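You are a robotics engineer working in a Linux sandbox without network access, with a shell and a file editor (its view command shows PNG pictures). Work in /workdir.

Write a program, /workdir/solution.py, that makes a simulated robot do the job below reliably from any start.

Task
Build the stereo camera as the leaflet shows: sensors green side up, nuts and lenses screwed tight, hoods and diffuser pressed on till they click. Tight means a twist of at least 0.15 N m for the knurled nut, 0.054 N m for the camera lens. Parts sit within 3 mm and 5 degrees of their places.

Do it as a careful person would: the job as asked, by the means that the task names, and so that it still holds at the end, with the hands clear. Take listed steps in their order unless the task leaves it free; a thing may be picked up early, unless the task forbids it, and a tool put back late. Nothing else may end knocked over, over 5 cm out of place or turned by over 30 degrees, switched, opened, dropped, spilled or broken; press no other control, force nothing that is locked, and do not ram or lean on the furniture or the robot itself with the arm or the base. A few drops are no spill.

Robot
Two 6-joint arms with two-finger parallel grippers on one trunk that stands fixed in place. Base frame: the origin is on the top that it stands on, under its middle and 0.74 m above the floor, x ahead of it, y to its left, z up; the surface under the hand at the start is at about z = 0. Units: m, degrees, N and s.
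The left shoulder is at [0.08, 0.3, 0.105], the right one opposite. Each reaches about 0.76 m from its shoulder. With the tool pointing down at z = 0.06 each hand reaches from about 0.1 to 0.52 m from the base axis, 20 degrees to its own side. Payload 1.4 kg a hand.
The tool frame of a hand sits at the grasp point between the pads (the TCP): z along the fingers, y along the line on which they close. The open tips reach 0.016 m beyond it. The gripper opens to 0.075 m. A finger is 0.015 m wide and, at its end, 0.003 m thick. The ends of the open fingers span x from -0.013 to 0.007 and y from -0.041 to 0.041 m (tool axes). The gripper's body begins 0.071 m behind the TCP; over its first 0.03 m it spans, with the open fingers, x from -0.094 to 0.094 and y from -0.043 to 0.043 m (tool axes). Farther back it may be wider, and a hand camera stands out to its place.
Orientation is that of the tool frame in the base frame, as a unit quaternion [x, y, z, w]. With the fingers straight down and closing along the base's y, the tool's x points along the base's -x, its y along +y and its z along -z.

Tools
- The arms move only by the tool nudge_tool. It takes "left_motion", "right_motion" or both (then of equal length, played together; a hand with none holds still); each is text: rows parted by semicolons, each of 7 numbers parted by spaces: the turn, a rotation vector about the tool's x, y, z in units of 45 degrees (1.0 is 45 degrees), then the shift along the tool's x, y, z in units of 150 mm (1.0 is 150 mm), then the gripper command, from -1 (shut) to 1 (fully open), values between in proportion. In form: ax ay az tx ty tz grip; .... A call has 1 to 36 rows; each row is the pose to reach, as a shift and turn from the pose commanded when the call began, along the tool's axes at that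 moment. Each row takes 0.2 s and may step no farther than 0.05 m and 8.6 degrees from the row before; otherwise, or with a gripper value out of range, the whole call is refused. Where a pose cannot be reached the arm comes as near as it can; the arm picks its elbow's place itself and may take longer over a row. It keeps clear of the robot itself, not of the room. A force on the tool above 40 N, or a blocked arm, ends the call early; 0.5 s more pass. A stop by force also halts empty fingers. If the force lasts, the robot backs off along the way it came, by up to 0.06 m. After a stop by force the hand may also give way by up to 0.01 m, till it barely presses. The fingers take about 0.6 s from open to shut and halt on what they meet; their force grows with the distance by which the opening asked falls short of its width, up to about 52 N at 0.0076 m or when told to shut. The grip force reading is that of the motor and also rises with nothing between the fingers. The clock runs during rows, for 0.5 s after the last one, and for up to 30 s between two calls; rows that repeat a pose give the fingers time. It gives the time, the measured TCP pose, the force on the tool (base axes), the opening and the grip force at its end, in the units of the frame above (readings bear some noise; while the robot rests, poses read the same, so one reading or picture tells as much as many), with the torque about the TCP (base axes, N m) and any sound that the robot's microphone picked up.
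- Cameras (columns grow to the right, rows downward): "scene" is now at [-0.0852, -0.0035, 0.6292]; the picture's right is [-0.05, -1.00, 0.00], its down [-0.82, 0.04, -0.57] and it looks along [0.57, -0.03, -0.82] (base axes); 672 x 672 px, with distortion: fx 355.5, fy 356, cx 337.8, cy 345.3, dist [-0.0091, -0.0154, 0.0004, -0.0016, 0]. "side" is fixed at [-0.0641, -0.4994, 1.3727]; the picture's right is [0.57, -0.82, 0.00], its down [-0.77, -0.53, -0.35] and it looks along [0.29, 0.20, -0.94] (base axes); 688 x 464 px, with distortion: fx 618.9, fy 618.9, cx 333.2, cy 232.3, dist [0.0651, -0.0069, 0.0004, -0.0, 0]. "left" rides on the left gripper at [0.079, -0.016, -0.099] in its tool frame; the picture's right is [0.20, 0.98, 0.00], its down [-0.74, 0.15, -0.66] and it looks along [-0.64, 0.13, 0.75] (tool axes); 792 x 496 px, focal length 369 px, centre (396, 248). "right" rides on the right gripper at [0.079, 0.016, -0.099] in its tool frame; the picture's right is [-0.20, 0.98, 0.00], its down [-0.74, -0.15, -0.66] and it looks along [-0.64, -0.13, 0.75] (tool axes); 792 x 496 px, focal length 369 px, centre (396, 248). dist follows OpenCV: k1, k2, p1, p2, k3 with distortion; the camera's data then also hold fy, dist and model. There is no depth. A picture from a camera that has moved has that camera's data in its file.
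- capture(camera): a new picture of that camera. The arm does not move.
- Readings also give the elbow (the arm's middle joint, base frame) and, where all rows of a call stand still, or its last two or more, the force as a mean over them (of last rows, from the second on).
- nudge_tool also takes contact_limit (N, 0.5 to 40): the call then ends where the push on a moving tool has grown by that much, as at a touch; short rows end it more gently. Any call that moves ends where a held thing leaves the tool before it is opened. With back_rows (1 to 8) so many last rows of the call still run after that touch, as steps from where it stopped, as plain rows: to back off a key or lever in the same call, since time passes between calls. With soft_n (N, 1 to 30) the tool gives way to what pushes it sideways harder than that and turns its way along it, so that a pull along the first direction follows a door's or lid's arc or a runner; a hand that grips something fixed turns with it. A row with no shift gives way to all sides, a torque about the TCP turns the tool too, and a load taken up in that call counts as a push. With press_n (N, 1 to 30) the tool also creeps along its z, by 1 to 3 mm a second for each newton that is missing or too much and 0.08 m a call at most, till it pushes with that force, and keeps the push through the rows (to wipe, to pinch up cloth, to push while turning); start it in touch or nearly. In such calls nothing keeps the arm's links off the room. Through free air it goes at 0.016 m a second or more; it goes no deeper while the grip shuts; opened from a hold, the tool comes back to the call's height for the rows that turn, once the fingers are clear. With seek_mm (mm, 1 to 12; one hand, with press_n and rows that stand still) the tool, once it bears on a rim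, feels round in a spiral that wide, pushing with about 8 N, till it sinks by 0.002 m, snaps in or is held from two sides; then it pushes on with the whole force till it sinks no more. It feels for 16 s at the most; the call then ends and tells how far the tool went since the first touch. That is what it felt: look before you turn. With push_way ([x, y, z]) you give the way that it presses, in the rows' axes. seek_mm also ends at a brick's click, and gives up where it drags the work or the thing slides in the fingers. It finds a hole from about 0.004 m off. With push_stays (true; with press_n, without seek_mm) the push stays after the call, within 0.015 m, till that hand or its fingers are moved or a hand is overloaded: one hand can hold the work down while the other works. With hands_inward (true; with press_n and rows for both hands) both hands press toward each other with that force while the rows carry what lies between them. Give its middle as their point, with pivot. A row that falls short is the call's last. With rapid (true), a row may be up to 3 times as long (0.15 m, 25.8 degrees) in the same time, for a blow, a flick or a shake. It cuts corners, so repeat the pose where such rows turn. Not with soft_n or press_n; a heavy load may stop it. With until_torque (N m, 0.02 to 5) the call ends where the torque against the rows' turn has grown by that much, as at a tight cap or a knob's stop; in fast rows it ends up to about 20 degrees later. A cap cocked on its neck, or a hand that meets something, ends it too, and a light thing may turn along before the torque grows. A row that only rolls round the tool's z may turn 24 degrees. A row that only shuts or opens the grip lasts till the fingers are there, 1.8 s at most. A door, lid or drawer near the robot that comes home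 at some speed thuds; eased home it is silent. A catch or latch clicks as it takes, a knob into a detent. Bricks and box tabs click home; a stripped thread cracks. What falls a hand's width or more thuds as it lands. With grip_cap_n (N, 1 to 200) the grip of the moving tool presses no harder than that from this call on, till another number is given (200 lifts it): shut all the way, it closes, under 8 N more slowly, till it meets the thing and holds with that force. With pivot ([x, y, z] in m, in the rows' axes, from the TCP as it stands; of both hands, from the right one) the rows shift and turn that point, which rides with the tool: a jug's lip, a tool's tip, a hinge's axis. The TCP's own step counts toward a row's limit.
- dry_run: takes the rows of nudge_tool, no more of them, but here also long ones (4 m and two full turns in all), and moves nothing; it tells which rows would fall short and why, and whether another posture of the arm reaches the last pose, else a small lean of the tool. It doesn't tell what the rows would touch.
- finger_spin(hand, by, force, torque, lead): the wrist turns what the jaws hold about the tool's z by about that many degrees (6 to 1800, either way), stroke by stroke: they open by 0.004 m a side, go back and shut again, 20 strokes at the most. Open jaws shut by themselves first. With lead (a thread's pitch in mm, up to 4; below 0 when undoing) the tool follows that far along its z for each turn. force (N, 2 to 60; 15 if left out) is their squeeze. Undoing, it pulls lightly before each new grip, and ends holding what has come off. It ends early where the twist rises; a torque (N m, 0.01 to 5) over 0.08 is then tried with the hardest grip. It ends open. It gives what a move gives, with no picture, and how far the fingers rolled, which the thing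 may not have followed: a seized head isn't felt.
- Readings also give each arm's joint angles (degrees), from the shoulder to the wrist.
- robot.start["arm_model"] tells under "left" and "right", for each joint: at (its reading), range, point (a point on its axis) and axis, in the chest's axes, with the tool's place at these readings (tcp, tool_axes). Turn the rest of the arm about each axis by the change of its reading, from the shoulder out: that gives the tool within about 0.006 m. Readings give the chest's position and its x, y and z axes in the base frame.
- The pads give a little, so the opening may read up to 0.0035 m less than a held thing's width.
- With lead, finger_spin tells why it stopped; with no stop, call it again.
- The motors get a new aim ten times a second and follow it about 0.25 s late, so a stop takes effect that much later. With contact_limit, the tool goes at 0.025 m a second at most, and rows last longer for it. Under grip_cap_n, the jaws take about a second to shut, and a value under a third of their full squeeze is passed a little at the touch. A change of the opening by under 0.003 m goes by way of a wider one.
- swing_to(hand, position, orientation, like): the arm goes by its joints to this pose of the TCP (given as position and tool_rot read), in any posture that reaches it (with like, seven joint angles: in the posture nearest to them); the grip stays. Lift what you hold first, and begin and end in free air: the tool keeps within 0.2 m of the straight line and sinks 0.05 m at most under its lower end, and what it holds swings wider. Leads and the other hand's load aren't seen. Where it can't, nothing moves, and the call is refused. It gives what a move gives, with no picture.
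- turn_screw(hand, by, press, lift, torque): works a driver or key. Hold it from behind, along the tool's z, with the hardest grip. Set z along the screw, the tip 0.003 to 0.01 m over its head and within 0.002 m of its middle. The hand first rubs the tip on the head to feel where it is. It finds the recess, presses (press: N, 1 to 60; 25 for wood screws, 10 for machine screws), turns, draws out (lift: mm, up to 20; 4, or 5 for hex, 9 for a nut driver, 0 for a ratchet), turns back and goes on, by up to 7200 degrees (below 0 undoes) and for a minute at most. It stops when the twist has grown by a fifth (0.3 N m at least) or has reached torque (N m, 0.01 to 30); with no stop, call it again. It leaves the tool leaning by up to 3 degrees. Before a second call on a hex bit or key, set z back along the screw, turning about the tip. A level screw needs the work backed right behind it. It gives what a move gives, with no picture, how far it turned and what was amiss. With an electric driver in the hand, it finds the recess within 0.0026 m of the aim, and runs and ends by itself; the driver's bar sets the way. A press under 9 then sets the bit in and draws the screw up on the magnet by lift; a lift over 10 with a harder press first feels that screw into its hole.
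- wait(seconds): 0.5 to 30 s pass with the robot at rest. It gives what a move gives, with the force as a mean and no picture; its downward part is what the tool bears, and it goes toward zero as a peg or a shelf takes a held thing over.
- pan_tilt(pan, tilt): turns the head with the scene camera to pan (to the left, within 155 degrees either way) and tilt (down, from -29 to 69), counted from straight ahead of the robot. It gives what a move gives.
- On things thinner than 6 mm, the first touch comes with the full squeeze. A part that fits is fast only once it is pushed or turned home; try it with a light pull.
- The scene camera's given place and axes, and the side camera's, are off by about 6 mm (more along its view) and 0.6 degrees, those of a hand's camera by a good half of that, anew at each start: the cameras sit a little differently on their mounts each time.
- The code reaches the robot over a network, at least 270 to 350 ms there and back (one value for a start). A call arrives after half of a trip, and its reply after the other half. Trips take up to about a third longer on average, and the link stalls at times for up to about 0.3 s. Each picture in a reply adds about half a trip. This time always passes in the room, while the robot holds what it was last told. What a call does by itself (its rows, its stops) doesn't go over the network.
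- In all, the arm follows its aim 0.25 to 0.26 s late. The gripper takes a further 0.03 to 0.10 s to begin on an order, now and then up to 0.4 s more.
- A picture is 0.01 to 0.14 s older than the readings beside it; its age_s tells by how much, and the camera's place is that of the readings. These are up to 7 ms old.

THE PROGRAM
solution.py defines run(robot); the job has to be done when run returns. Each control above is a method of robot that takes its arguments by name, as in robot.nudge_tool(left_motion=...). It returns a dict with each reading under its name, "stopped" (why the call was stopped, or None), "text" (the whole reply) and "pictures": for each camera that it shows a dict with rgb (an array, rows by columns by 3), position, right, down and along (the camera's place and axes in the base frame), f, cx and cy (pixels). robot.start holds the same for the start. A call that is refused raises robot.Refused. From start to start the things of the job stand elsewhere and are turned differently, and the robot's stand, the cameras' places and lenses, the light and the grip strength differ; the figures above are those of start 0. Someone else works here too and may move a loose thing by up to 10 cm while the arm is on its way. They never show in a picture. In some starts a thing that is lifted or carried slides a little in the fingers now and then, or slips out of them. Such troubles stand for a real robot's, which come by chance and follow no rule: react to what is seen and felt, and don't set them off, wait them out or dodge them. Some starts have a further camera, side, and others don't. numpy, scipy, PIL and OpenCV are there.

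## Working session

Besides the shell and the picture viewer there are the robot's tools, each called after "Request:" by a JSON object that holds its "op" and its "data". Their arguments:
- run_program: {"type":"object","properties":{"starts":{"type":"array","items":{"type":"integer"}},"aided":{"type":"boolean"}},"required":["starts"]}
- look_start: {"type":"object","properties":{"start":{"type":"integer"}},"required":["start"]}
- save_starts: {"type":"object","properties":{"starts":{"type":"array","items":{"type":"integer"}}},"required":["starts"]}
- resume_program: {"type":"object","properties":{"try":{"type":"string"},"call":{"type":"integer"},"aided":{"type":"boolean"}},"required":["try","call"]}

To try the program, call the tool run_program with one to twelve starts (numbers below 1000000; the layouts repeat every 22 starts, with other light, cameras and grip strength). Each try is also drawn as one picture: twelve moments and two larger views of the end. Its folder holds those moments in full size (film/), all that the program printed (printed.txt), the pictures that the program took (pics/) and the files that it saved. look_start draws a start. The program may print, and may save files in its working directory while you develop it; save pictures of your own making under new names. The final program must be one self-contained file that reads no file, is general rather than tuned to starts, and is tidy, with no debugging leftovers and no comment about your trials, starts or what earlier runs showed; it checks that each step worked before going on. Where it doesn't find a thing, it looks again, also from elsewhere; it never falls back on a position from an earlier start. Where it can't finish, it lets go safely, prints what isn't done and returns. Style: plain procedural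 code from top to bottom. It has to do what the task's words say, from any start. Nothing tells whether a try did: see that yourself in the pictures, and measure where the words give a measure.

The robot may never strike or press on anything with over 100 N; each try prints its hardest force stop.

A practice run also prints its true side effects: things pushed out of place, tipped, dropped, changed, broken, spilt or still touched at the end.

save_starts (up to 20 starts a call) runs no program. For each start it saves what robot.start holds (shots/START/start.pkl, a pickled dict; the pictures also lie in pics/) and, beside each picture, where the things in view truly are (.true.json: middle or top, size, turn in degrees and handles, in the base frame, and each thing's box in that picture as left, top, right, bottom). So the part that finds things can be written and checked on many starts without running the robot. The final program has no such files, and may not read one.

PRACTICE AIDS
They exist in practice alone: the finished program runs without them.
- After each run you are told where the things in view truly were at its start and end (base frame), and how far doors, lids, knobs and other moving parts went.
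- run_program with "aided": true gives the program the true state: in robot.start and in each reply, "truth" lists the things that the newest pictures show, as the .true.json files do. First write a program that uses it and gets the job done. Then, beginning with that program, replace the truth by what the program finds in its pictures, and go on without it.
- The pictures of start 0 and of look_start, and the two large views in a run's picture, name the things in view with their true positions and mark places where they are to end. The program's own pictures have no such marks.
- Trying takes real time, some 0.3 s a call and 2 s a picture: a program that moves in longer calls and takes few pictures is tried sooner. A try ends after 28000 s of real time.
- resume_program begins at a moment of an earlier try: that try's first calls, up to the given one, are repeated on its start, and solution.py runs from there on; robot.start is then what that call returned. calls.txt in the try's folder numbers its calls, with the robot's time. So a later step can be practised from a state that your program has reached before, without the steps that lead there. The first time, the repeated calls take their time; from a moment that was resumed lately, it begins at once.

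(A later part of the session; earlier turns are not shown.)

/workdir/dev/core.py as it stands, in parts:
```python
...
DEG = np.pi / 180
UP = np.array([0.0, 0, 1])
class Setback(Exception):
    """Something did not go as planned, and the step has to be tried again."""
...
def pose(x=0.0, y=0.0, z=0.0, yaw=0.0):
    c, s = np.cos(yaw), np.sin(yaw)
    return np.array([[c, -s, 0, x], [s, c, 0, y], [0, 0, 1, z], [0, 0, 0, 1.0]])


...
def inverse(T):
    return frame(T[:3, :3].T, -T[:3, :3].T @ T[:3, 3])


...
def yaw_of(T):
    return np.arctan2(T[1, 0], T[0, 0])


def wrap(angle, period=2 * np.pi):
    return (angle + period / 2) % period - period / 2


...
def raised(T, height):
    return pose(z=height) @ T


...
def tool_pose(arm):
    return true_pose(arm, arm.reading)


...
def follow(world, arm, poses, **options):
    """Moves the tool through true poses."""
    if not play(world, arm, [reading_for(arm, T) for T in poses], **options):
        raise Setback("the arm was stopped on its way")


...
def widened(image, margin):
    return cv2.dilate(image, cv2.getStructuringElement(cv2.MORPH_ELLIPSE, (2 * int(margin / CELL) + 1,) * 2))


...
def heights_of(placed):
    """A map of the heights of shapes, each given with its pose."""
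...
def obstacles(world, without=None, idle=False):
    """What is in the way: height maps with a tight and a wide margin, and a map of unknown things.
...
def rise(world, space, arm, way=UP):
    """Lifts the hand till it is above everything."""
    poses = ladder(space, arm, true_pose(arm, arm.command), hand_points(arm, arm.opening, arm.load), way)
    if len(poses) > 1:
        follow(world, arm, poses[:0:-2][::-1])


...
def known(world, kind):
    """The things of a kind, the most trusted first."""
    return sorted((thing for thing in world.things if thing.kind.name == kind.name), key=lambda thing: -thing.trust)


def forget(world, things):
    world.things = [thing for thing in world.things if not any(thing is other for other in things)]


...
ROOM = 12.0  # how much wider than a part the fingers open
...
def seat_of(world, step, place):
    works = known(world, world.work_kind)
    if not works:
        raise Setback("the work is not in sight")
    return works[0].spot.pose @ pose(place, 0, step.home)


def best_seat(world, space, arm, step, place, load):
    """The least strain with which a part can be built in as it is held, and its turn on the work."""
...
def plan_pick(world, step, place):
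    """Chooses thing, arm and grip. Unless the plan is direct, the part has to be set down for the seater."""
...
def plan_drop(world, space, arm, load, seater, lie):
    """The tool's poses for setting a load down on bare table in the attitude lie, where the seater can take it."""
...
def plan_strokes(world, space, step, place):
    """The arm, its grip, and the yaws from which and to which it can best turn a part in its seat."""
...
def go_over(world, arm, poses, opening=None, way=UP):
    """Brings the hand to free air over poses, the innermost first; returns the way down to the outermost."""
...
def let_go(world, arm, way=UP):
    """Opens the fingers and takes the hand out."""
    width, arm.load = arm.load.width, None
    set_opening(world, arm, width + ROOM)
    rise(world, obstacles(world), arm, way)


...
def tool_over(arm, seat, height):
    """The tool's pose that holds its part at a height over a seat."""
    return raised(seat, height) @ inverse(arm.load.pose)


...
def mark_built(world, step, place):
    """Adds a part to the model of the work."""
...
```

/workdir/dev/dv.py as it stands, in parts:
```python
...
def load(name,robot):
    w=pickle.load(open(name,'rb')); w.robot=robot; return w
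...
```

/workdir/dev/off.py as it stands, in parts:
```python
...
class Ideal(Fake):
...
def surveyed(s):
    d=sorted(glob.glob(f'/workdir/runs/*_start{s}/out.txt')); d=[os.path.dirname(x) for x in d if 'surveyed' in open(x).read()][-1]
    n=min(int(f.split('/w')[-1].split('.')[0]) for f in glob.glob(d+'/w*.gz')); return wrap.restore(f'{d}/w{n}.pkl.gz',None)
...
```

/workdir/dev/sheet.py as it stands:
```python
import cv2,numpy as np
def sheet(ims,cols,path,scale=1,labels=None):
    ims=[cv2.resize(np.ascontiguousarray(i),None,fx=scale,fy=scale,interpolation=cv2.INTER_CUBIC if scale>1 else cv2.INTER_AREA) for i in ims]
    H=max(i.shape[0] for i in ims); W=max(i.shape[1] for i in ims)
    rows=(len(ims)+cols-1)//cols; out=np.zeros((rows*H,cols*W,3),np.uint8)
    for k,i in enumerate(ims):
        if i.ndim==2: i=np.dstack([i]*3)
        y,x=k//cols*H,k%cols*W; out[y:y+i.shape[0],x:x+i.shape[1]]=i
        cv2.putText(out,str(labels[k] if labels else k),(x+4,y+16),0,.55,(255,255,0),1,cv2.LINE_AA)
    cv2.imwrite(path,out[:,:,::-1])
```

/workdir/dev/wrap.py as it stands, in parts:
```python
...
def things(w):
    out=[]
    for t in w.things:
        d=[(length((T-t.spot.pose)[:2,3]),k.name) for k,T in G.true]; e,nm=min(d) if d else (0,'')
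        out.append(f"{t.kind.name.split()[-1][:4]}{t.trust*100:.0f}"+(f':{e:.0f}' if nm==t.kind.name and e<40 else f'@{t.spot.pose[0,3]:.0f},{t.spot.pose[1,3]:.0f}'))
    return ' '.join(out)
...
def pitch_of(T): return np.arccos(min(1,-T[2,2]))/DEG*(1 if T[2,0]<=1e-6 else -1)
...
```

```bash
cd /workdir; cat src/j_handle.py src/l_build.py
```

```text
# ---------------------------------------------------------------- taking and leaving parts

def make_way(world, arm):
    """Parks the other arm."""
    for other in world.arms.values():
        if other is not arm:
            park(world, other)


def go_over(world, arm, poses, opening=None, way=UP):
    """Brings the hand to free air over poses, the innermost first; returns the way down to the outermost."""
    world.aim = arm, poses[0]
    make_way(world, arm)
    space = obstacles(world)
    down = ladder(space, arm, poses[-1], hand_points(arm, opening or arm.opening, arm.load), way)[::-1]
    if not down:
        raise NoWay("the place is out of reach")
    travel(world, space, arm, joints_at(arm, down[0]), opening, then=down[::4] + poses[::-1])
    return down[::-2][::-1]


def part_sigma(kind, place, angle):
    return place, place, place, angle, angle, 2 * angle if kind.period else 1e-3


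def approach(world, step, place):
    """Goes to a part and looks, till a plan holds on the spot; returns that plan and the poses down to it."""
    plan = None
    for _ in range(5):
        for kind in (world.work_kind, step.kind):
            if not known(world, kind):
                search(world, kind)
        last, plan = plan, plan_pick(world, step, place)
        down = go_over(world, plan.arm, plan.poses, plan.load.width + ROOM, -plan.poses[0][:3, 2])
        if last and last.arm is plan.arm and last.thing is plan.thing:
            return plan, down
        view = look(world, plan.arm)
        observe(world, view, around=(plan.poses[0][:3, 3], 150))
        if plan.thing.shot is not view.shot:
            forget(world, [plan.thing])
    raise Setback(f"no {step.kind.name} was where it seemed to be")


def take_up(world, arm, load, poses):
    """Goes in along poses, the innermost first, grips the part that lies there as load tells, and lifts it."""
    grip, middle, clear = poses
    follow(world, arm, [clear], step=6)
    settle(world, arm, clear, within=1.5)
    follow(world, arm, [middle, grip @ pose(z=-4)], step=6)
    follow(world, arm, [grip], step=1.5)
    settle(world, arm, grip, within=1.0)
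    set_opening(world, arm, 0, grip_cap_n=200)
    if abs(arm.opening - load.width + 1.5) > 3.5:
        set_opening(world, arm, max(arm.opening, load.width) + ROOM)
        raise Setback(f"the fingers did not shut on the {load.kind.name} as they should")
    view = look(world, arm)
    T, support, _ = fit_shape(view, load.kind.shape, grip @ load.pose, part_sigma(load.kind, 2, 0.7 * DEG), search=6)
    arm.load = Record(kind=load.kind, width=load.width, pose=inverse(view.tool) @ T, support=support)
    world.lost = None
    forget(world, [thing for thing in known(world, load.kind) if apart(thing.spot.pose, T)[0] < 15])
    footprint = widened(heights_of([(load.kind.shape, T)]), 6) > 0
    np.minimum(world.heights, load.kind.rest, out=world.heights, where=footprint)
    follow(world, arm, [raised(grip, 10)], step=4)
    rise(world, obstacles(world), arm, UP if grip[2, 2] < -0.9 else -grip[:3, 2])


def pick(world, step, place):
    """Takes a part up; returns the plan by which it did."""
    plan, down = approach(world, step, place)
    arm, kind = plan.arm, step.kind
    follow(world, arm, down, step=12)
    view = look(world, arm)
    T, support, _ = fit_shape(view, kind.shape, plan.thing.spot.pose @ plan.turned, table_sigma(kind, 5, 1), search=10)
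    if support < 0.45:
        plan.thing.trust -= 0.2
        raise Setback(f"the {kind.name} is not clear from close by")
    T = pose(*T[:3, 3], yaw_of(T))
    take_up(world, arm, plan.load, way_in(T @ inverse(plan.load.pose), top_of(kind, T)))
    return plan


def let_go(world, arm, way=UP):
    """Opens the fingers and takes the hand out."""
    width, arm.load = arm.load.width, None
    set_opening(world, arm, width + ROOM)
    rise(world, obstacles(world), arm, way)


def find_load(arm, view):
    """Measures how the part sits in the fingers; it may have slid."""
    load, T = arm.load, view.tool @ arm.load.pose
    best = fit_shape(view, load.kind.shape, T, part_sigma(load.kind, 1, DEG), search=6)
    if best[1] < 0.85 * load.support:
        for slide in (0, 4, 8, 12):
            for tilt in (0, -8, 8, -18, 18):
                slid = pose(z=-slide) @ view.tool @ twist((0, 0, 0, 0, tilt * DEG, 0)) @ load.pose
                fit = fit_shape(view, load.kind.shape, slid, part_sigma(load.kind, 3, 4 * DEG), search=10)
                best = fit if fit[1] > best[1] + 0.03 else best
    load.pose = inverse(view.tool) @ best[0]
    return best[0]


def set_down(world, arm, seater, lie=pose()):
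    """Sets the held part down on the table, upright unless lie tells otherwise; returns its pose."""
    for _ in range(3):
        held = arm.load.pose
        poses = plan_drop(world, obstacles(world), arm, arm.load, seater, lie)
        if poses is None:
            raise Setback("there is no room to set the part down")
        down = go_over(world, arm, [poses[0], raised(poses[0], 10)])
        find_load(arm, look(world, arm))
        if np.less(apart(held, arm.load.pose), (2.5, 5 * DEG)).all():
            break
    follow(world, arm, down, step=10)
    follow(world, arm, [raised(poses[0], 2), raised(poses[0], -4)], step=2)
    T = tool_pose(arm) @ arm.load.pose @ inverse(lie)
    T = pose(*T[:2, 3], 0, yaw_of(T)) @ lie
    world.things.append(Record(kind=arm.load.kind, spot=Record(pose=T), trust=1.0, shot=None))
    let_go(world, arm, -poses[0][:3, 2])
    return T


# ---------------------------------------------------------------- building parts in

def find_work(world, view, others=()):
    """The work's pose as a hand's camera sees it from close by."""
    guess, fits = seat_of(world, STEPS[0], 0) @ pose(z=-STEPS[0].home), []
    for shift, search_by in (((0, 0, 0), 10), ((0, 0, 0), 0), ((-3, 0, 0), 0), ((3, 0, 0), 0), ((0, 0, 0), 30)):
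        fits.append(fit_shape(view, world.work_kind.shape, guess @ pose(*shift),
                              (4, 4, 1.5, 0.5 * DEG, 0.5 * DEG, 1.5 * DEG), others, search=search_by))
        if fits[-1][1] > 0.8:
            break
    T, support, _ = max(fits, key=lambda fit: fit[1])
    if support < 0.5:
        raise Setback("the work is not where it was")
    known(world, world.work_kind)[0].spot = Record(pose=pose(*T[:2, 3], 0, yaw_of(T)))
    world.work_yaw = yaw_of(T)
    return T


def tool_over(arm, seat, height):
    """The tool's pose that holds its part at a height over a seat."""
    return raised(seat, height) @ inverse(arm.load.pose)


def offset_from(arm, seat):
    """Where the held part is, counted from a seat."""
    return (tool_pose(arm) @ arm.load.pose - seat)[:3, 3]


def lower(world, arm, seat, height, step):
    play(world, arm, [reading_for(arm, tool_over(arm, seat, height))], step=step)


def line_up(world, arm, step, place):
    """Brings the held part over its seat; returns the pose that it is to have, and how far the arm sags."""
    def measure():
        view = look(world, arm)
        return find_work(world, view, [(step.kind.shape, find_load(arm, view))]) @ pose(place, 0, step.home) @ turned

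    for _ in range(3):
        space, held = obstacles(world), arm.load.pose
        cost, turned = best_seat(world, space, arm, step, place, arm.load)
        if cost > 8:
            set_down(world, arm, arm)
            raise NoWay("the part cannot go in as it is held")
        seat = seat_of(world, step, place) @ turned
        first = tool_over(arm, seat, step.lift + 9)
        if step.kind.radius > 50:
            first = min((pose(*aside * seat[:3, 1] + 7 * UP) @ first for aside in (-50, 50)),
                        key=lambda T: strain(space, arm, [T], hand_points(arm, arm.opening)))
        follow(world, arm, go_over(world, arm, [tool_over(arm, seat, 0), first]), step=8)
        sag, seat = max(0, (arm.command - arm.reading)[2, 3]), measure()
        if np.less(apart(held, arm.load.pose), (2.5, 5 * DEG)).all():
            break
    if step.kind.radius > 50:
        follow(world, arm, [tool_over(arm, seat, step.lift + 9 + sag)], step=8)
        return seat, sag
    follow(world, arm, [tool_over(arm, seat, step.lift + 4 + sag)], step=1.5)
    return measure(), sag


def likeliest_spot(touches, sunk, sight, rise_by):
    """Where the seat most likely is, after touches at which the part sank or did not.

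    A picture errs most along its line of sight, and by how much shows in the height at which the work is met.
    """
    grid = np.dstack(np.meshgrid(*[np.arange(-6, 6.1, 0.2)] * 2))
    off = grid - np.clip(0.7 * sight[:2] * rise_by / min(sight[2], -0.5), -2, 2)
    chance = (1 + (length(off) ** 2 - (off @ sight[:2]) ** 2 * 1.2) / 2.5) ** -2.5
    for touch, has_sunk in zip(touches, sunk):
        near = np.exp(-(length(grid - touch[:2]) / 0.8) ** 4)
        chance *= near + 0.001 if has_sunk else 1 - 0.9 * near
    return grid.reshape(-1, 2)[cv2.GaussianBlur(chance, (0, 0), 2).argmax()]


def find_way_in(world, arm, step, seat, sag):
    """Touches down on one spot after another till the held part sinks in; returns the seat as felt."""
    sight = (seat - tool_pose(arm) @ arm.mount)[:3, 3]
    aim, touches = seat, []
    for count in range(16):
        follow(world, arm, [tool_over(arm, aim, step.lift + 2.5 + sag)], step=1.5)
        settle(world, arm, tool_over(arm, aim, step.lift + 2.5), within=0.5)
        lower(world, arm, aim, step.lift - 8, 1)
        touches.append(offset_from(arm, seat))
        heights = np.array(touches)[:, 2]
        rim_height = np.percentile(heights, 75)
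        sunk = heights < max(rim_height, step.lift - 0.9) - 1.8
        if sunk[-1]:
            return pose(*(touches[-1] + (seat - aim)[:3, 3])[:2]) @ aim
        lower(world, arm, aim, step.lift + 6 + sag, 4)
        waggle = (count > 3) * (count % 3 - 1) * 0.6 / step.kind.radius if step.kind.period else 0
        spot = likeliest_spot(touches, sunk, sight / length(sight), rim_height - step.lift)
        aim = pose(*spot) @ seat @ pose(yaw=waggle)
    raise Setback(f"the {step.kind.name} found no way in")


def slide_home(world, arm, step, seat):
    """Slides the held part down as far as it goes by itself; where it catches, the robot feels round."""
    for _ in range(3):
        lower(world, arm, seat, step.stop - 6, 3)
        if offset_from(arm, seat)[2] < step.stop + 2.5:
            return seat
        play(world, arm, [arm.command] * 2, press_n=3, seek_mm=3, push_way=list(-arm.command[2, :3]))
        take_aim(world, arm)
        if length(offset_from(arm, seat)[:2]) > 5:
            break
        seat = pose(*offset_from(arm, seat)[:2]) @ seat
    raise Setback(f"the {step.kind.name} stuck on its way in")


def held_in_seat(world, arm, step, place):
    """Whether a picture shows the held part in its seat. Pictures tell less along the line of sight."""
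    view = look(world, arm)
    T = find_load(arm, view)
    seat = find_work(world, view, [(step.kind.shape, T)]) @ pose(place, 0, step.home + step.stop)
    off, sight = (T - seat)[:3, 3], (T - view.pose)[:3, 3]
    return length(np.cross(off, sight)) / length(sight) < 3.3 and length(off) < 7


def press_home(world, arm, step, seat, clicks):
    """Presses the held part down till it clicks."""
    for depth in (8, 12, 17, 24):
        if world.clicks == clicks:
            lower(world, arm, seat, -depth, 1.5)
    lower(world, arm, seat, -1, 4)
    if world.clicks == clicks:
        raise Setback(f"the {step.kind.name} did not click")


def start_thread(world, arm, step, seat):
    """Gives the held part a first turn, pressing lightly, so that its thread takes."""
    space, points = obstacles(world), hand_points(arm, arm.load.width + ROOM)
    poses = []
    for angle in np.arange(7.5, 121, 7.5) * DEG:
        T = tool_over(arm, seat @ pose(yaw=-angle), step.stop)
        if strain(space, arm, [T], points) == np.inf:
            break
        poses.append(reading_for(arm, raised(T, -4)))
    if poses:
        play(world, arm, poses + [raised(poses[-1], 3)])


def insert(world, arm, step, place):
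    """Puts the held part in its seat and lets go of it."""
    clicks = world.clicks
    seat = slide_home(world, arm, step, find_way_in(world, arm, step, *line_up(world, arm, step, place)))
    if step.fix == "click":
        press_home(world, arm, step, seat, clicks)
    elif not held_in_seat(world, arm, step, place):
        raise Setback(f"the {step.kind.name} went down beside its seat")
    if step.fix == "screw":
        start_thread(world, arm, step, seat)
    world.placed = True
    let_go(world, arm)


def seen_in_seat(world, arm, step, place, heights):
    """Looks at a part in its seat; returns the seat's pose and the part's height over it."""
    view, home = look(world, arm), pose(place, 0, step.home)
    seat = find_work(world, view, [(step.kind.shape, raised(seat_of(world, step, place), np.mean(heights)))]) @ home
    sigma = (0.3, 0.3, 3, 0.3 * DEG, 0.3 * DEG, DEG if step.kind.period else 1e-3)
    others = [(world.work_kind.shape, seat @ inverse(home))]
    T, support, _ = max((fit_shape(view, step.kind.shape, raised(seat, z), sigma, others) for z in heights),
                        key=lambda fit: fit[1])
    if support < 0.35:
        world.placed, world.lost = False, Record(arm=arm, pose=seat)
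        raise Setback(f"the {step.kind.name} is not in its seat")
    return seat, (inverse(seat) @ T)[2, 3]


def stroke(world, arm, step, tool_at, span, near_home):
    """Turns the gripped part by up to span; returns how far it did, and whether the part has come tight."""
    angles = np.linspace(0, span, 2 + int(span / ((7.5 if near_home else 15) * DEG)))[1:]
    if play(world, arm, [reading_for(arm, tool_at(angle)) for angle in angles],
            until_torque=step.tight / 2, rapid=not near_home):
        return span, arm.torque[2] >= step.tight
    turned = min(np.linspace(0, span, 200), key=lambda angle: apart(tool_at(angle), tool_pose(arm))[1])
    for turned in np.arange(turned, min(turned + 36 * DEG, span + 3 * DEG), 3 * DEG):
        follow(world, arm, [tool_at(turned)] * 3)
        if arm.torque[2] >= step.tight:
            return turned, True
    return turned, False


def screw_in(world, step, place):
    """Turns a part that sits on its thread down, stroke by stroke, till it is tight."""
    plan = plan_strokes(world, obstacles(world, idle=True), step, place)
    arm, seat, height = plan.arm, seat_of(world, step, place), step.stop

    def tool_at(angle):
        return raised(seat, height) @ pose(yaw=plan.start - angle) @ inverse(plan.load.pose)

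    over = raised(tool_at(0), step.kind.height - step.tip + 5)
    follow(world, arm, go_over(world, arm, [tool_at(0), over], plan.load.width + ROOM), step=10)
    seat, height = seen_in_seat(world, arm, step, place, np.arange(0, step.stop + 3, 2))
    follow(world, arm, [tool_at(0)], step=4)
    for _ in range(int(12 * 2 * np.pi / plan.span)):
        seat, height = seen_in_seat(world, arm, step, place, height + np.array([-1.5, 0, 1]))
        follow(world, arm, [tool_at(0)], step=2)
        settle(world, arm, tool_at(0), within=1.5)
        set_opening(world, arm, 0, grip_cap_n=step.squeeze)
        if arm.opening < plan.load.width - 6:
            set_opening(world, arm, plan.load.width + ROOM)
            raise Setback(f"the fingers missed the {step.kind.name}")
        turned, tight = stroke(world, arm, step, tool_at, plan.span, height < 1.8)
        set_opening(world, arm, plan.load.width + ROOM)
        if tight and seen_in_seat(world, arm, step, place, (-1, 0, 1))[1] < 1:
            return
        back = np.linspace(turned, 0, 2 + int(turned / (18 * DEG)))[1:]
        follow(world, arm, [tool_at(angle) for angle in back], rapid=True)
    raise Setback(f"the {step.kind.name} did not come tight")


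def mark_built(world, step, place):
    """Adds a part to the model of the work."""
    before = world.work_kind
    colour = "orange" if step.kind.name == "front plate" else before.colour
    shape = before.shape + shifted(step.kind.shape, place, step.home)
    world.work_kind = kind_of(before.name, colour, shape, period=np.pi)
    for work in known(world, before):
        work.kind = world.work_kind
    world.placed, world.failed = False, []
    world.to_do.pop(0)


def build_in(world, step, place):
    """Fetches a part, puts it in its place and makes it fast."""
    while not world.placed:
        holding = [arm for arm in world.arms.values() if arm.load]
        if holding:
            insert(world, holding[0], step, place)
            if step.fix != "screw":
                seen_in_seat(world, holding[0], step, place, (0, 2))
        else:
            plan = pick(world, step, place)
            if not plan.direct:
                set_down(world, plan.arm, plan.seater)
    if step.fix == "screw":
        screw_in(world, step, place)
    mark_built(world, step, place)


# ---------------------------------------------------------------- the job

def recover(world, setbacks):
    """Takes the hands out of the way and looks at the table again. A part is tried once more as it is held."""
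    for arm in world.arms.values():
        if arm.load and setbacks < 2 and known(world, world.work_kind):
            return
        if arm.load:
            set_down(world, arm, arm)
    for arm in world.arms.values():
        park(world, arm)
    look_round(world)
    world.lost = None


def stand_down(world):
    """Sets down what a hand still holds, parks the arms and turns the head to the work."""
    for arm in world.arms.values():
        with suppress(Setback, world.robot.Refused):
            if arm.load:
                set_down(world, arm, arm)
    for arm in world.arms.values():
        with suppress(Setback, world.robot.Refused):
            park(world, arm)
    for work in known(world, world.work_kind):
        world.robot.pan_tilt(pan=np.arctan2(work.spot.pose[1, 3], work.spot.pose[0, 3]) / DEG, tilt=58)


def run(robot):
    world, setbacks, upset = new_world(robot), 0, False
    while world.to_do and setbacks < 10:
        world.aim = None
        try:
            if not world.surveyed:
                survey(world)
            elif upset:
                recover(world, setbacks)
            build_in(world, *world.to_do[0])
            setbacks, upset = 0, False
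        except (Setback, robot.Refused) as setback:
            print("Setback:", setback)
            upset = not isinstance(setback, NoWay) or bool(world.lost)
            setbacks += 1 if upset else 0.2
            if world.aim and not world.lost:
                world.failed.append(world.aim)
    stand_down(world)
    if world.to_do:
        print("Not done:", ", ".join(step.kind.name for step, _ in world.to_do))
    else:
        print("The camera is built.")
```

```bash
cd /workdir; cat dev/wrap.py dev/off.py dev/t_plan.py dev/t_map.py dev/build.py
```

```text
"""logging wrapper round core (development only)"""
import os
os.environ['OMP_NUM_THREADS']=os.environ['OPENBLAS_NUM_THREADS']='1'
from dv import *
import re,resource,core,gzip,traceback,glob,json
cv2.setNumThreads(1)
G=Record(R=None,w=None,depth=0,stop=None)
def P(*a): print(f'[{G.R.n} {G.R.t:.0f}s]'+' '*G.depth,*a)
def f1(x): return '('+' '.join(f'{v:.1f}' for v in np.ravel(x))+')'
def hook(name,before=None,after=None):
    f=getattr(core,name)
    def g(*a,**k):
        if before: before(*a,**k)
        r=f(*a,**k)
        if after: after(r,*a,**k)
        return r
    setattr(core,name,g)
def ck(w,tag):
    r=w.robot; w.robot=None
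    with gzip.open(f'w{G.R.n}.pkl.gz','wb',1) as f: pickle.dump(w,f)
    w.robot=r
def restore(path,robot):
    w=pickle.load(gzip.open(path,'rb')); w.robot=robot; by={s.kind.name:s for s in core.STEPS}; w.to_do=[(by[s.kind.name],p) for s,p in w.to_do]
    for t in w.things:
        if t.kind.name!='back plate': t.kind=core.KINDS[t.kind.name]
    return w
def things(w):
    out=[]
    for t in w.things:
        d=[(length((T-t.spot.pose)[:2,3]),k.name) for k,T in G.true]; e,nm=min(d) if d else (0,'')
        out.append(f"{t.kind.name.split()[-1][:4]}{t.trust*100:.0f}"+(f':{e:.0f}' if nm==t.kind.name and e<40 else f'@{t.spot.pose[0,3]:.0f},{t.spot.pose[1,3]:.0f}'))
    return ' '.join(out)
def tr(w,name):
    if not G.R.truth: return ''
    return ' '.join(f"T{f1(np.array(t['centre'])*1000)}y{t['yaw']:.0f}t{t['tilt']}" for t in tlist(G.R.truth) if NAMES.get(t['name'])==name)
def install():
    def b_build(w,step,place):
        G.w=w; G.collect=False; w.true=G.true
        ck(w,'')
        if G.stop and G.stop(w): raise SystemExit
        P('=====',step.kind.name,place,f'cpu{time.process_time():.0f}',time.strftime('%H:%M'))
    hook('build_in',b_build)
    hook('look_round',None,lambda r,w,*a: P('round',things(w)))
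    hook('survey',None,lambda r,w: P('surveyed',len(w.things),'of',len(G.true),things(w)))
    hook('map_room',None,lambda r,w,v: P('room wall',f'{np.arctan2(-w.solids[1][0,1],-w.solids[1][0,0])/DEG:.0f} {w.solids[1][0,3]:.0f}','leaflet',f1(w.leaflet[:2,3]),f'{yaw_of(w.leaflet)/DEG:.0f}'))
    hook('calibrate_arm',None,lambda r,w,a: P('calibrated',a.hand,f1(a.error[:10]/DEG),f1(a.error[10:13]),'mount',f1((a.mount-a.given_mount)[:3,3]),'misfit',f1(np.percentile(core.calibrate(w),[50,90,100]))))
    hook('observe',None,lambda r,w,v,**k: v.shot.owner.hand and P(' observe',v.shot.owner.hand,r,sum(t.shot is v.shot for t in w.things),'of',len(w.things)))
    hook('plan_pick',None,lambda p,w,s,pl: P(' plan',p.arm.hand,f'pitch {pitch_of(p.poses[0]):.0f} q6 {core.joints_at(p.arm,p.poses[0])[5]/DEG:.0f} w{p.load.width} cost {p.cost:.1f}',p.direct,f1(p.poses[0][:3,3]),f'trust {p.thing.trust:.2f}'))
    hook('take_up',None,lambda r,w,a,l,p: P(' picked',f'open {a.opening:.1f} su {a.load.support:.2f}',f1(v6(inverse(l.pose)@a.load.pose))))
    def b_load(a,v): G.lp=a.load.pose
    def a_load(r,a,v):
        d=v6(inverse(G.lp)@a.load.pose)
        if abs(d).max()>.9 or G.fit[1]<.7: P('  load',f1(d),f'su {G.fit[1]:.2f}')
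    hook('find_load',b_load,a_load)
    def a_fit(r,v,shape,T,sigma,others=(),**k):
        G.fit=r; G.sus=G.sus+[r[1]]; caller=sys._getframe(2).f_code.co_name
        if v.shot.owner.hand and r[1]>.4:
            pickle.dump(dict(n=G.lastcap,caller=caller,shape=shape,T0=T,T=r[0],su=r[1],others=list(others),pose=v.pose,tool=v.tool,opening=v.opening,built=17-len(G.w.to_do) if G.w else 0),G.fits); G.fits.flush()
    hook('fit_shape',None,a_fit); G.sus=[]
    def b_work(w,v,o=()): G.sus=[]; k=core.known(w,w.work_kind); G.g=k[0].spot.pose if k else None
    def a_work(r,w,v,o=()):
        G.work=r; G.view=v
        if not G.quiet or max(G.sus)<.65: P('  work',f1(v6(inverse(G.g)@r)),f'su {max(G.sus):.2f}')
        G.sus=[]
    hook('find_work',b_work,a_work)
    G.quiet=False
    def state(a,seat): return f1(v6(inverse(seat)@core.tool_pose(a)@a.load.pose))+' F'+f1(a.force)
    def a_line(r,w,a,s,p): G.seat=r[0]; G.lift=s.lift; P('  lined',state(a,r[0]),f'sag {r[1]:.1f}')
    hook('line_up',None,a_line)
    hook('lower',None,lambda r,w,a,seat,h,st: h<G.lift and P(f'  lower {h:.1f}',state(a,G.seat),'aim',f1((inverse(G.seat)@seat)[:2,3])))
    hook('set_down',lambda *a: P(' set down'))
    hook('search',lambda w,k: P(' search',k.name))
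    def b_seen(*a): G.quiet=True
    def a_seen(r,w,a,s,p,h): G.quiet=False; P(f'  seen z {r[1]:.2f} su {max(G.sus):.2f}')
    hook('seen_in_seat',b_seen,a_seen)
    hook('plan_strokes',lambda w,*a: ck(w,''),lambda p,*a: P(' strokes',p.arm.hand,f'pitch {pitch_of(inverse(p.load.pose)):.0f} span {p.span/DEG:.0f}'))
    hook('stroke',None,lambda r,w,a,*x: P('   stroke',f'{r[0]/DEG:.0f}',r[1],'M',a.torque,f'open {a.opening:.1f}'))
    def b_held(*a): G.quiet=True
    def a_held(r,w,a,s,p):
        G.quiet=False; T=G.view.tool@a.load.pose; off=(inverse(G.work@pose(p,0,s.home+s.stop))@T)[:3,3]; ray=G.work[:3,:3].T@(T-G.view.pose)[:3,3]; ray/=length(ray)
        P('  held',r,f1(off),f'along {off@ray:.1f} across {length(np.cross(off,ray)):.1f}')
    hook('held_in_seat',b_held,a_held)
    hook('take_aim',None,lambda r,w,a: P('  felt',state(a,G.seat)))
    hook('recover',lambda w,n: ck(w,''))
    init=core.Setback.__init__
    def new(s,*a): init(s,*a); G.quiet=False; P('SETBACK',*a,[f.name for f in traceback.extract_stack()[:-1] if f.name!='g'][-5:])
    core.Setback.__init__=new
def pitch_of(T): return np.arccos(min(1,-T[2,2]))/DEG*(1 if T[2,0]<=1e-6 else -1)
class Log(Rec):
    def __getattr__(s,k):
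        f=getattr(s.r,k)
        def g(**kw):
            r=f(**kw); s.n+=1; s.last=r
            if k=='dry_run':
                if 'fall short' in r['text']: P('   dry',re.sub(r'(, \d+)+','..',r['text'])[:150])
                return r
            s.t=r.get('time',s.t)
            if r.get('truth'):
                s.truth=r['truth']
                if G.collect:
                    for t in tlist(s.truth):
                        if t['name'] in NAMES and not any(length((tpose(t)[1]-T)[:2,3])<5 for k_,T in G.true): G.true.append(tpose(t))
            extra={a:b for a,b in r.items() if a not in s.start and a not in('taken','stops so far') and 'allow a turn' not in a and a not in('truth','pictures') and 'mean force' not in a and not a.startswith('stop')}
            if (r.get('stopped') or extra) and 'seek_mm' not in kw or 'gave up' in str(r.get('stopped')): P('   !!',k,str(r.get('stopped'))[:110],str(extra)[:200])
            if k=='nudge_tool' and 'until_torque' not in kw and kw.get('left_motion',kw.get('right_motion')).count(';')==2 and sys._getframe(3).f_code.co_name in('stroke',):
                h='left' if 'left_motion' in kw else 'right'; P('   twist',r[h+'_wrist_torque'],r[h+'_opening'])
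            if 'left_opening' in r: G.op=[r['left_opening'],r['right_opening']]
            if k=='capture': G.lastcap=s.n; G.caps.write(json.dumps([s.n,kw['camera'],*G.op])+'\n'); G.caps.flush()
            return r
        return g
def main(robot,resume=None,stop=None,body=None):
    tofile(); R=G.R=Log(robot); G.true=[]; G.collect=not resume; G.op=[robot.start['left_opening'],robot.start['right_opening']]; G.stop=stop; G.caps=open('caps.txt','w'); G.fits=open('fits.pkl','wb'); install()
    try:
        if resume:
            R.n=int(resume.split('/w')[-1].split('.')[0]); w=restore(resume,R); core.note(w,robot.start)
            if body: return body(w)
            core.new_world=lambda r: w; w.surveyed=True
        core.run(R)
    except SystemExit: pass
    except BaseException: traceback.print_exc(file=sys.stdout)
    P('end',f'cpu{time.process_time():.0f}')
"""offline helpers"""
from dv import *
import json,glob
from sheet import sheet
class Fake:
    def __init__(s,start): s.start=start
    def capture(s,camera): return {'pictures':s.start['pictures']}
def start_world(n):
    d=pickle.load(open(f'/workdir/shots/{n}/start.pkl','rb')); w=new_world(Fake(d)); return w
def truths(n):
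    out={}
    for f in glob.glob(f'/workdir/shots/{n}/pics/*.true.json'):
        for t in json.load(open(f))['things']: out[(t['name'],tuple(t['centre']))]=t
    return list(out.values())
class FileBot:
    def __init__(s,png): s.png=png
    def capture(s,camera):
        d=json.load(open(s.png[:-4]+'.json')); d['rgb']=cv2.imread(s.png)[:,:,::-1].copy(); return {'pictures':{camera:d}}
def file_view(w,png,opening=None):
    name=png[:-4].split('_')[-1]; w.robot=FileBot(png); o=w.head if name=='scene' else w.arms[name]
    if opening is not None: o.opening=opening
    return look(w,o)
class Ideal(Fake):
    def __init__(s,start):
        s.start=start; s.r={k:v for k,v in start.items() if k!='pictures'}; s.r['stopped']=None; s.rows=0
    def pan_tilt(s,**k): return s.r
    def nudge_tool(s,**k):
        h='left' if 'left_motion' in k else 'right'; rows=np.array([list(map(float,r.split())) for r in k[h+'_motion'].split(';')]); s.rows+=len(rows)
        T=frame(Rotation.from_quat(s.r[h+'_tool_rot']).as_matrix(),1000*np.array(s.r[h+'_position']))@twist(np.r_[rows[-1,3:6]*150,rows[-1,:3]*45*DEG])
        s.r[h+'_tool_rot']=Rotation.from_matrix(T[:3,:3]).as_quat(); s.r[h+'_position']=T[:3,3]/1000; s.r[h+'_opening']=(rows[-1,6]+1)*.0375; return s.r
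def draw_map(w,space=None,extra=()):
    space=space or obstacles(w); im=np.zeros((*w.heights.shape,3),np.uint8); h=w.heights*w.table
    im[w.table>0]=(70,110,140); im[h>0]=(120,120,0); im[h>20]=(170,170,0); im[h>45]=(230,140,0); im[space.tight>0]=(255,255,255); im[space.tight>=60]=(255,120,120); im[space.tight>=130]=(255,0,0)
    P=np.c_[map_points(np.ones_like(w.table),1),np.full(h.size,20),np.ones(h.size)]
    for f in w.solids: m=((P@f.T).max(1)<0).reshape(h.shape); im[m]//=np.uint8([1,3,1]); im[m,2]=200
    for k,T in getattr(w,'true',[]):
        if not any(t.kind.name==k.name and length((t.spot.pose-T)[:2,3])<8 for t in w.things): cv2.circle(im,tuple(to_cells(T[:2,3]).astype(int)),12,(0,255,0),2)
    im=np.ascontiguousarray(im.transpose(1,0,2)[::-1,::-1]); return im[30:680,130:820]
def surveyed(s):
    d=sorted(glob.glob(f'/workdir/runs/*_start{s}/out.txt')); d=[os.path.dirname(x) for x in d if 'surveyed' in open(x).read()][-1]
    n=min(int(f.split('/w')[-1].split('.')[0]) for f in glob.glob(d+'/w*.gz')); return wrap.restore(f'{d}/w{n}.pkl.gz',None)
import wrap
def run_view(run,n,ckpt=None):
    """the view taken at call n of a run, with the last checkpoint's world"""
    d=f'/workdir/runs/{run}'; cks=sorted(int(f.split('/w')[-1].split('.')[0]) for f in glob.glob(d+'/w*.gz'))
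    w=wrap.restore(f'{d}/w{ckpt or max([c for c in cks if c<=n] or cks[:1])}.pkl.gz',None)
    caps=[json.loads(l) for l in open(d+'/caps.txt')]; fs=sorted(glob.glob(d+'/pics/*.png'),key=lambda f:int(os.path.basename(f).split('_')[0]))[-len(caps):]
    i=max(j for j,c in enumerate(caps) if c[0]<=n); c=caps[i]; assert c[1] in fs[i],(c,fs[i])
    return w,file_view(w,fs[i],None if c[1]=='scene' else 1000*(c[2 if c[1]=='left' else 3] or .036))
import os
def fits_of(run):
    out=[]; f=open(f'/workdir/runs/{run}/fits.pkl','rb')
    while True:
        try: out.append(pickle.load(f))
        except Exception: return out
def pic_file(run,n,cache={}):
    if run not in cache:
        d=f'/workdir/runs/{run}'; caps=[json.loads(l) for l in open(d+'/caps.txt')]
        fs=sorted(glob.glob(d+'/pics/*.png'),key=lambda f:int(os.path.basename(f).split('_')[0]))[-len(caps):]
        cache[run]={c[0]:f for c,f in zip(caps,fs)}
    return cache[run][n]
def fit_view(run,f):
    png=pic_file(run,f['n']); d=json.load(open(png[:-4]+'.json')); rgb=cv2.imread(png)[:,:,::-1].copy()
    v=Record(rgb=rgb,f=d['f'],centre=np.array([d['cx'],d['cy']])-.5,smooth=cv2.GaussianBlur(np.sqrt(rgb.astype(np.float32)+8)*16,(0,0),.7),tool=f['tool'],opening=f['opening'])
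    place_camera(v,f['pose']); v.covered=gripper_mask(v,v.tool,v.opening); return v
from off import *
import os,traceback
def world_of(n):
    f=f'/tmp/w{n}.pkl'; d=pickle.load(open(f'/workdir/shots/{n}/start.pkl','rb'))
    if os.path.exists(f): w=load(f,Ideal(d)); note(w,w.robot.r)
    else:
        w=new_world(Ideal(d)); v=look(w,w.head); w.leaflet=find_leaflet([cover(w,v)]); observe(w,v); map_room(w); save(w,f)
    for a in w.arms.values(): a.command=a.reading
    old=w.things; w.things=[]; w.to_do=[(s,p) for s in STEPS for p in s.places]
    for m in (n,n+22) if n+22<40 else (n,):
      for t in truths(m):
        if t['name'] in NAMES:
            k,T=tpose(t)
            if not any(length((h.spot.pose-T)[:2,3])<25 for h in w.things) and m==n: w.things.append(Record(kind=k,spot=Record(pose=T),trust=1,shot=None))
    for h in old:
        if not any(length((h.spot.pose-o.spot.pose)[:2,3])<35 for o in w.things): w.things.append(h)
    w.bare|=widened(np.uint8(~w.seen|(heights_of([(h.kind.shape,h.spot.pose) for h in old])>0)),12)>0
    return w
for n in map(int,sys.argv[1:]):
    w=world_of(n); t=time.time(); o=f'{n}: '
    for a in w.arms.values(): tuck(w,a)
    while w.to_do:
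        step,place=w.to_do[0]; o+=step.kind.name.split()[-1][:4]+' '
        try:
            for i in range(3):
                if not known(w,step.kind): raise Setback('unknown')
                p=plan_pick(w,step,place); a=p.arm; make_way(w,a)
                o+=f'{a.hand[0]}{np.arccos(-p.tool[2,2])/DEG:.0f}'
                poses=go_over(w,obstacles(w),a,way_in(step,p.tool)[-1],p.load.width+ROOM,-p.tool[:3,2]); follow(w,a,poses+[p.tool],opening=p.load.width); a.load=p.load; forget(w,[p.thing]); rise(w,obstacles(w),a,-p.tool[:3,2])
                sp=obstacles(w)
                if p.direct:
                    c,tu=best_seat(w,sp,a,step,place,a.load); H=way_home(step,known(w,w.work_kind)[0].spot.pose,place,tu,a.load.pose); follow(w,a,go_over(w,sp,a,H[1])+[H[0]]); let_go(w,a); break
                g=plan_drop(w,sp,a,step,p.seater); follow(w,a,go_over(w,sp,a,g@pose(z=-10),way=-g[:3,2])+[g]); T=tool_pose(a)@a.load.pose; w.things.append(Record(kind=step.kind,spot=Record(pose=T),trust=2,shot=None)); let_go(w,a); o+='>'
            if step.fix=='screw': s=plan_strokes(w,obstacles(w,idle=True),step,place); o+=f'[{s.arm.hand[0]}{np.arccos(-s.load.pose[2,2])/DEG:.0f}/{s.span/DEG:.0f}]'
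        except Setback as e:
            o+=f'!!{e}'.upper() if 'unknown' not in str(e) else '?'
            for a in w.arms.values(): a.load=None
        o+=' '; mark_built(w,step,place)
    print(o,f'{time.time()-t:.0f}s rows {w.robot.rows}')
from off import *
S=list(map(int,sys.argv[1:])); sheet([draw_map(surveyed(s)) for s in S],min(len(S),4),'/workdir/view/c.png',1 if len(S)<3 else .62,S)
import glob,sys
src=''.join(open(f).read() for f in sorted(glob.glob('/workdir/src/*.py')))
open('/workdir/dev/core.py','w').write(src)
if len(sys.argv)>1: open('/workdir/solution.py','w').write(src)
```

```bash
cd /workdir; python dev/build.py; cd dev; cat dv.py | head -60; cat > t_plan.py <<'EOF'
from off import *
import os,traceback
Ideal.dry_run=lambda s,**k: {'text':''}
def world_of(n):
    w=surveyed(n); r={}
    for h,a in w.arms.items():
        r[h+'_tool_rot']=Rotation.from_matrix(a.reading[:3,:3]).as_quat(); r[h+'_position']=a.reading[:3,3]/1000; r[h+'_opening']=.075; r[h+'_ft_force']=r[h+'_wrist_torque']=[0,0,0]
    w.robot=Ideal(r); return w
for n in map(int,sys.argv[1:]):
    w=world_of(n); t=time.time(); o=f'{n}: '; low=[]
    while w.to_do:
        step,place=w.to_do[0]; o+=step.kind.name.split()[-1][:4]+' '
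        for attempt in range(4):
          try:
            w.aim=None
            for i in range(3):
                if not known(w,step.kind): raise Setback('unknown')
                p=plan_pick(w,step,place); a=p.arm
                o+=f'{a.hand[0]}{wrap.pitch_of(p.poses[0]):.0f}'
                down=go_over(w,a,p.poses,p.load.width+ROOM,-p.poses[0][:3,2]); follow(w,a,down+p.poses[::-1],opening=p.load.width); a.load=p.load; forget(w,[p.thing])
                np.minimum(w.heights,step.kind.rest,out=w.heights,where=widened(heights_of([(step.kind.shape,p.thing.spot.pose)]),6)>0)
                follow(w,a,[raised(p.poses[0],10)]); rise(w,obstacles(w),a,UP if p.poses[0][2,2]<-.9 else -p.poses[0][:3,2])
                sp=obstacles(w)
                if p.direct:
                    c,tu=best_seat(w,sp,a,step,place,a.load); seat=seat_of(w,step,place)@tu; first=tool_over(a,seat,step.lift+9)
                    follow(w,a,go_over(w,a,[tool_over(a,seat,0),first])+[tool_over(a,seat,0)]); let_go(w,a); break
                g=plan_drop(w,sp,a,a.load,p.seater,pose())
                if g is None: raise Setback('no room')
                follow(w,a,go_over(w,a,[g[0],raised(g[0],10)])+[g[0]]); T=tool_pose(a)@a.load.pose; w.things.append(Record(kind=step.kind,spot=Record(pose=pose(*T[:2,3],0,yaw_of(T))),trust=2,shot=None)); let_go(w,a,-g[0][:3,2]); o+='>'
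            if step.fix=='screw': s=plan_strokes(w,obstacles(w,idle=True),step,place); o+=f'[{s.arm.hand[0]}{wrap.pitch_of(inverse(s.load.pose)):.0f}/{s.span/DEG:.0f}]'
            break
          except Setback as e:
            o+=f'!!{e}@{traceback.extract_tb(e.__traceback__)[1].name} '.upper()
            if w.aim: w.failed.append(w.aim)
            if not isinstance(e,NoWay) or any(a.load for a in w.arms.values()):
                for a in w.arms.values(): a.load=None
                break
        o+=' '; mark_built(w,step,place)
    print(o,f'{time.time()-t:.0f}s rows {w.robot.rows}',flush=True)
EOF
(python t_plan.py 1 5 8 9 12 14 > /tmp/p1.txt 2>&1 &) ; python t_plan.py 15 16 17 19 20 21; sleep 5; cat /tmp/p1.txt
```

```text
"""development helpers"""
import sys,pickle,copy,time,numpy as np,cv2
import core
from core import *
np.set_printoptions(precision=2,suppress=True,linewidth=190)
NAMES={'camera back plate':'back plate','sensor board':'sensor board','light filter':'light filter','lens holder':'lens holder','brass spacer':'spacer','blue projector':'projector','orange front plate':'front plate','knurled nut':'nut','camera lens':'lens','lens hood':'hood','white diffuser':'diffuser'}
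class Rec:
    def __init__(s,robot): s.r=robot; s.start=robot.start; s.Refused=robot.Refused; s.last=robot.start; s.truth=robot.start.get('truth'); s.n=0; s.log=[]; s.t=robot.start.get('time',0)
    def __getattr__(s,k):
        f=getattr(s.r,k)
        def g(**kw):
            r=f(**kw); s.n+=1; s.last=r; s.t=r.get('time',s.t)
            if r.get('truth'): s.truth=r['truth']
            s.log.append((k,kw,dict(r)))
            extra={a:b for a,b in r.items() if a not in s.start and a not in('taken','stops so far') and 'allow a turn' not in a and a not in('truth','pictures') and 'mean force' not in a}
            if r.get('stopped') or extra: print('   !!',s.n,k,r.get('stopped'),{a:b for a,b in extra.items() if not a.startswith('stop')})
            return r
        return g
def tofile(): sys.stdout=open('out.txt','w',buffering=1)
def tlist(t): return t['things'] if isinstance(t,dict) else t
def tpose(t):
    k=KINDS[NAMES[t['name']]]; return k,pose(t['centre'][0]*1000,t['centre'][1]*1000,k.rest,t['yaw']*DEG)
def merge_truth(w,tr):
    for t in tlist(tr):
        if t['name'] not in NAMES: continue
        k,T=tpose(t)
        if not any(h.kind.name==k.name and length((h.spot.pose-T)[:2,3])<20 for h in w.things): w.things.append(Record(kind=k,spot=Record(pose=T),true=T))
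def v6(T): v=untwist(T); return np.r_[v[:3],v[3:]/DEG]
def overlay(view,items,name,z=2,crop=None):
    im=cv2.resize(view.rgb,None,fx=z,fy=z,interpolation=cv2.INTER_CUBIC)
    for i,(shape,T) in enumerate(items):
        for x,y in visible_edges(view,shape,T,items[:i]+items[i+1:])[1]: cv2.circle(im,(int((x+.5)*z),int((y+.5)*z)),1,[(255,0,255),(0,255,0),(255,255,0)][i%3],-1)
    if crop: im=im[crop[1]*z:crop[3]*z,crop[0]*z:crop[2]*z]
    cv2.imwrite(name+'.png',im[:,:,::-1])
def save(w,name):
    r=w.robot; w.robot=None; pickle.dump(w,open(name,'wb')); w.robot=r
def load(name,robot):
    w=pickle.load(open(name,'rb')); w.robot=robot; return w
def goj(w,a,T,**kw):
    q=joints_for(a.hand,reading_for(a,T)); assert slack(q)>0,(q/DEG)
    return play(w,a,by_joints(a.hand,joints_for(a.hand,a.command),q),**kw)
def refit(w,v,search=12):
    out=[]
    for h in sorted(w.things,key=lambda h:'plate' not in h.kind.name):
        if h.spot is None: continue
        px,d=project(v,h.spot.pose[None,:3,3]); big='plate' in h.kind.name
        if not big and (not in_picture(v,px)[0] or d[0]>450): continue
        if len(visible_edges(v,h.kind.shape,h.spot.pose)[0])<(100 if big else 15): continue
        sig=(10,10,5,2*DEG,2*DEG,4*DEG) if big else (10,10,1,.5*DEG,.5*DEG,4*DEG if h.kind.period else 1e-3)
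        T,su,_=fit_shape(v,h.kind.shape,h.spot.pose,sig,search=search*(2 if big else 1),reaches=(8,6,4,3,2,2,1.5) if big else (4,3,2,1.5))
        out.append(f'{h.kind.name[:6]} {su:.2f}')
        if su>0.5:
            add_sighting(w,v,h,T)
            if big: calibrate(w); refresh(v)
    if w.sightings: m=calibrate(w); refresh(v); print('  refit',out,'misfit',np.percentile(m,[50,90,100]))
15: boar l0 boar l0 filt l0 filt l0 hold l0 hold l0 proj l0 spac l0 spac l0 plat l0 nut l0[l0/210] nut l0[l0/240] lens l0[l0/200] lens l0[l0/230] hood l0 hood l0 diff l12  8s rows 849
16: boar l0 boar l12 filt l0 filt l0 hold l0 hold l0 proj l0 spac l0 spac l35>l0 plat l0 nut l0[l0/230] nut l24[l0/240] lens l0[l0/230] lens l12[l0/240] hood l0 hood l24 diff l0  11s rows 938
17: boar l0 boar l24 filt l0 filt r0 hold r0 hold l24 proj r-24 spac r0 spac r24 plat r0 nut r0[r0/210] nut r0[r0/180] lens r0[r0/210] lens r24[r0/190] hood r0 hood r0 diff r24  10s rows 989
19: boar r0 boar r12 filt l12 filt r24 hold r0 hold r0 proj r12 spac r0 spac r24 plat r0 nut r0[r0/210] nut r24[r0/180] lens r12[r0/200] lens r12[r0/180] hood r0 hood r0 diff r24  10s rows 909
20: boar l24 boar r24 filt r0 filt r24 hold r0 hold r0 proj r0 spac r0 spac r0 plat r0 nut r0[r0/230] nut l35>r0[r0/200] lens r0[r0/230] lens r0[r0/210] hood r0 hood r0 diff r0  10s rows 1131
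21: boar l0 boar l45>l0 filt l0 filt l0 hold l0 hold l0 proj l0 spac l0 spac l0 plat l0 nut l0[l0/230] nut l0[l0/240] lens l0[l0/230] lens l12[l0/240] hood l0 hood l24 diff r24>l0  13s rows 1062
1: boar l0 boar !!THE SENSOR BOARD OR ITS PLACE IS OUT OF REACH@PLAN_PICK  filt l0 filt l0 hold l0 hold l0 proj l12 spac l0 spac l24 plat l0 nut l0[l0/230] nut l0[l0/240] lens l0[l0/240] lens l12[l0/230] hood l0 hood l24 diff l0  10s rows 816
5: boar r0 boar l0>r0 filt l0 filt r24 hold r0 hold r0 proj l24 spac l0 spac r24 plat r0 nut l0[l0/230] nut r24[r0/180] lens r0[r0/200] lens !!THE LENS OR ITS PLACE IS OUT OF REACH@PLAN_PICK  hood r0 hood r12 diff r45>r0  11s rows 1172
8: boar r0 boar l12 filt l0 filt l12 hold l0 hold l12 proj l12 spac l0 spac l24 plat l12 nut l0[l0/230] nut l24[l35/120] lens r35>l0[l0/230] lens l35>l24[l24/130] hood l24 hood l45>l24 diff r12  18s rows 1188
9: boar r12 boar l0!!NO FREE WAY WAS FOUND@GO_OVER  filt r0 filt r24 hold r0 hold r24 proj !!THE PROJECTOR OR ITS PLACE IS OUT OF REACH@PLAN_PICK  spac r0 spac r35 plat r12 nut r0[r0/230] nut r35[r45/110] lens r12[r12/210] lens r35>r24[r35/120] hood r55>r12 hood !!THE HOOD OR ITS PLACE IS OUT OF REACH@PLAN_PICK  diff r24  15s rows 930
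12: boar l0 boar r12 filt l0 filt r0 hold r0 hold r12 proj r0 spac r0 spac l0!!NO FREE WAY WAS FOUND@GO_OVER  plat r0 nut l0[l0/230] nut !!THE NUT OR ITS PLACE IS OUT OF REACH@PLAN_PICK  lens r12[r0/200] lens r24[r0/180] hood r0 hood r24 diff r12  11s rows 1029
```

```bash
cd /workdir/dev; python t_map.py 1 5; cp ../view/c.png ../view/c1.png; python t_map.py 9 12; python - <<'EOF'
from off import *
for s in (1,5,9,12):
    w=surveyed(s); print(s,' '.join(f"{t.kind.name.split()[-1]}({t.spot.pose[0,3]:.0f},{t.spot.pose[1,3]:.0f}){t.trust:.2f}" for t in w.things))
EOF
```

```text
1 nut(162,153)0.85 nut(436,170)0.86 diffuser(284,-72)0.86 projector(411,10)0.86 lens(487,214)0.71 hood(181,245)0.89 hood(306,-170)0.70 holder(306,451)0.87 holder(472,462)0.86 filter(386,468)0.72 board(234,489)0.78 spacer(501,556)0.82 board(152,338)0.74 plate(352,262)0.80 plate(265,219)0.87 hood(588,-231)0.30 lens(411,106)0.68 holder(432,125)0.44 filter(403,542)0.50 spacer(177,388)0.44 holder(282,494)0.34
5 nut(422,51)0.86 board(187,-34)0.80 board(203,260)0.73 diffuser(685,-167)0.81 nut(528,-95)0.86 projector(488,20)0.80 holder(73,-146)0.67 lens(756,-297)0.72 holder(246,-247)0.89 hood(536,-389)0.81 filter(268,206)0.59 filter(296,137)0.69 lens(323,-348)0.64 spacer(301,59)0.86 spacer(407,97)0.81 plate(361,-105)0.89 plate(305,-160)0.87 hood(163,-199)0.70
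9 nut(458,-254)0.88 filter(126,-54)0.79 board(69,138)0.74 diffuser(616,-197)0.87 board(118,212)0.64 hood(764,-84)0.83 hood(727,-183)0.85 filter(191,-18)0.82 holder(347,-247)0.84 lens(512,-206)0.81 spacer(148,50)0.84 spacer(213,124)0.86 holder(441,68)0.86 plate(454,-10)0.86 plate(431,-106)0.85 nut(256,11)0.86 nut(413,247)0.37 lens(606,-95)0.74 projector(557,118)0.38
12 nut(432,35)0.87 diffuser(501,-157)0.88 board(228,197)0.74 holder(76,125)0.89 filter(142,61)0.76 filter(197,11)0.78 hood(381,-346)0.82 spacer(157,-55)0.83 hood(577,-150)0.83 holder(355,106)0.85 lens(551,-479)0.51 projector(176,-214)0.83 board(66,-58)0.73 spacer(412,150)0.56 plate(341,-84)0.87 plate(295,-173)0.86 nut(853,-517)0.21 lens(472,-94)0.76 nut(729,-164)0.78
```

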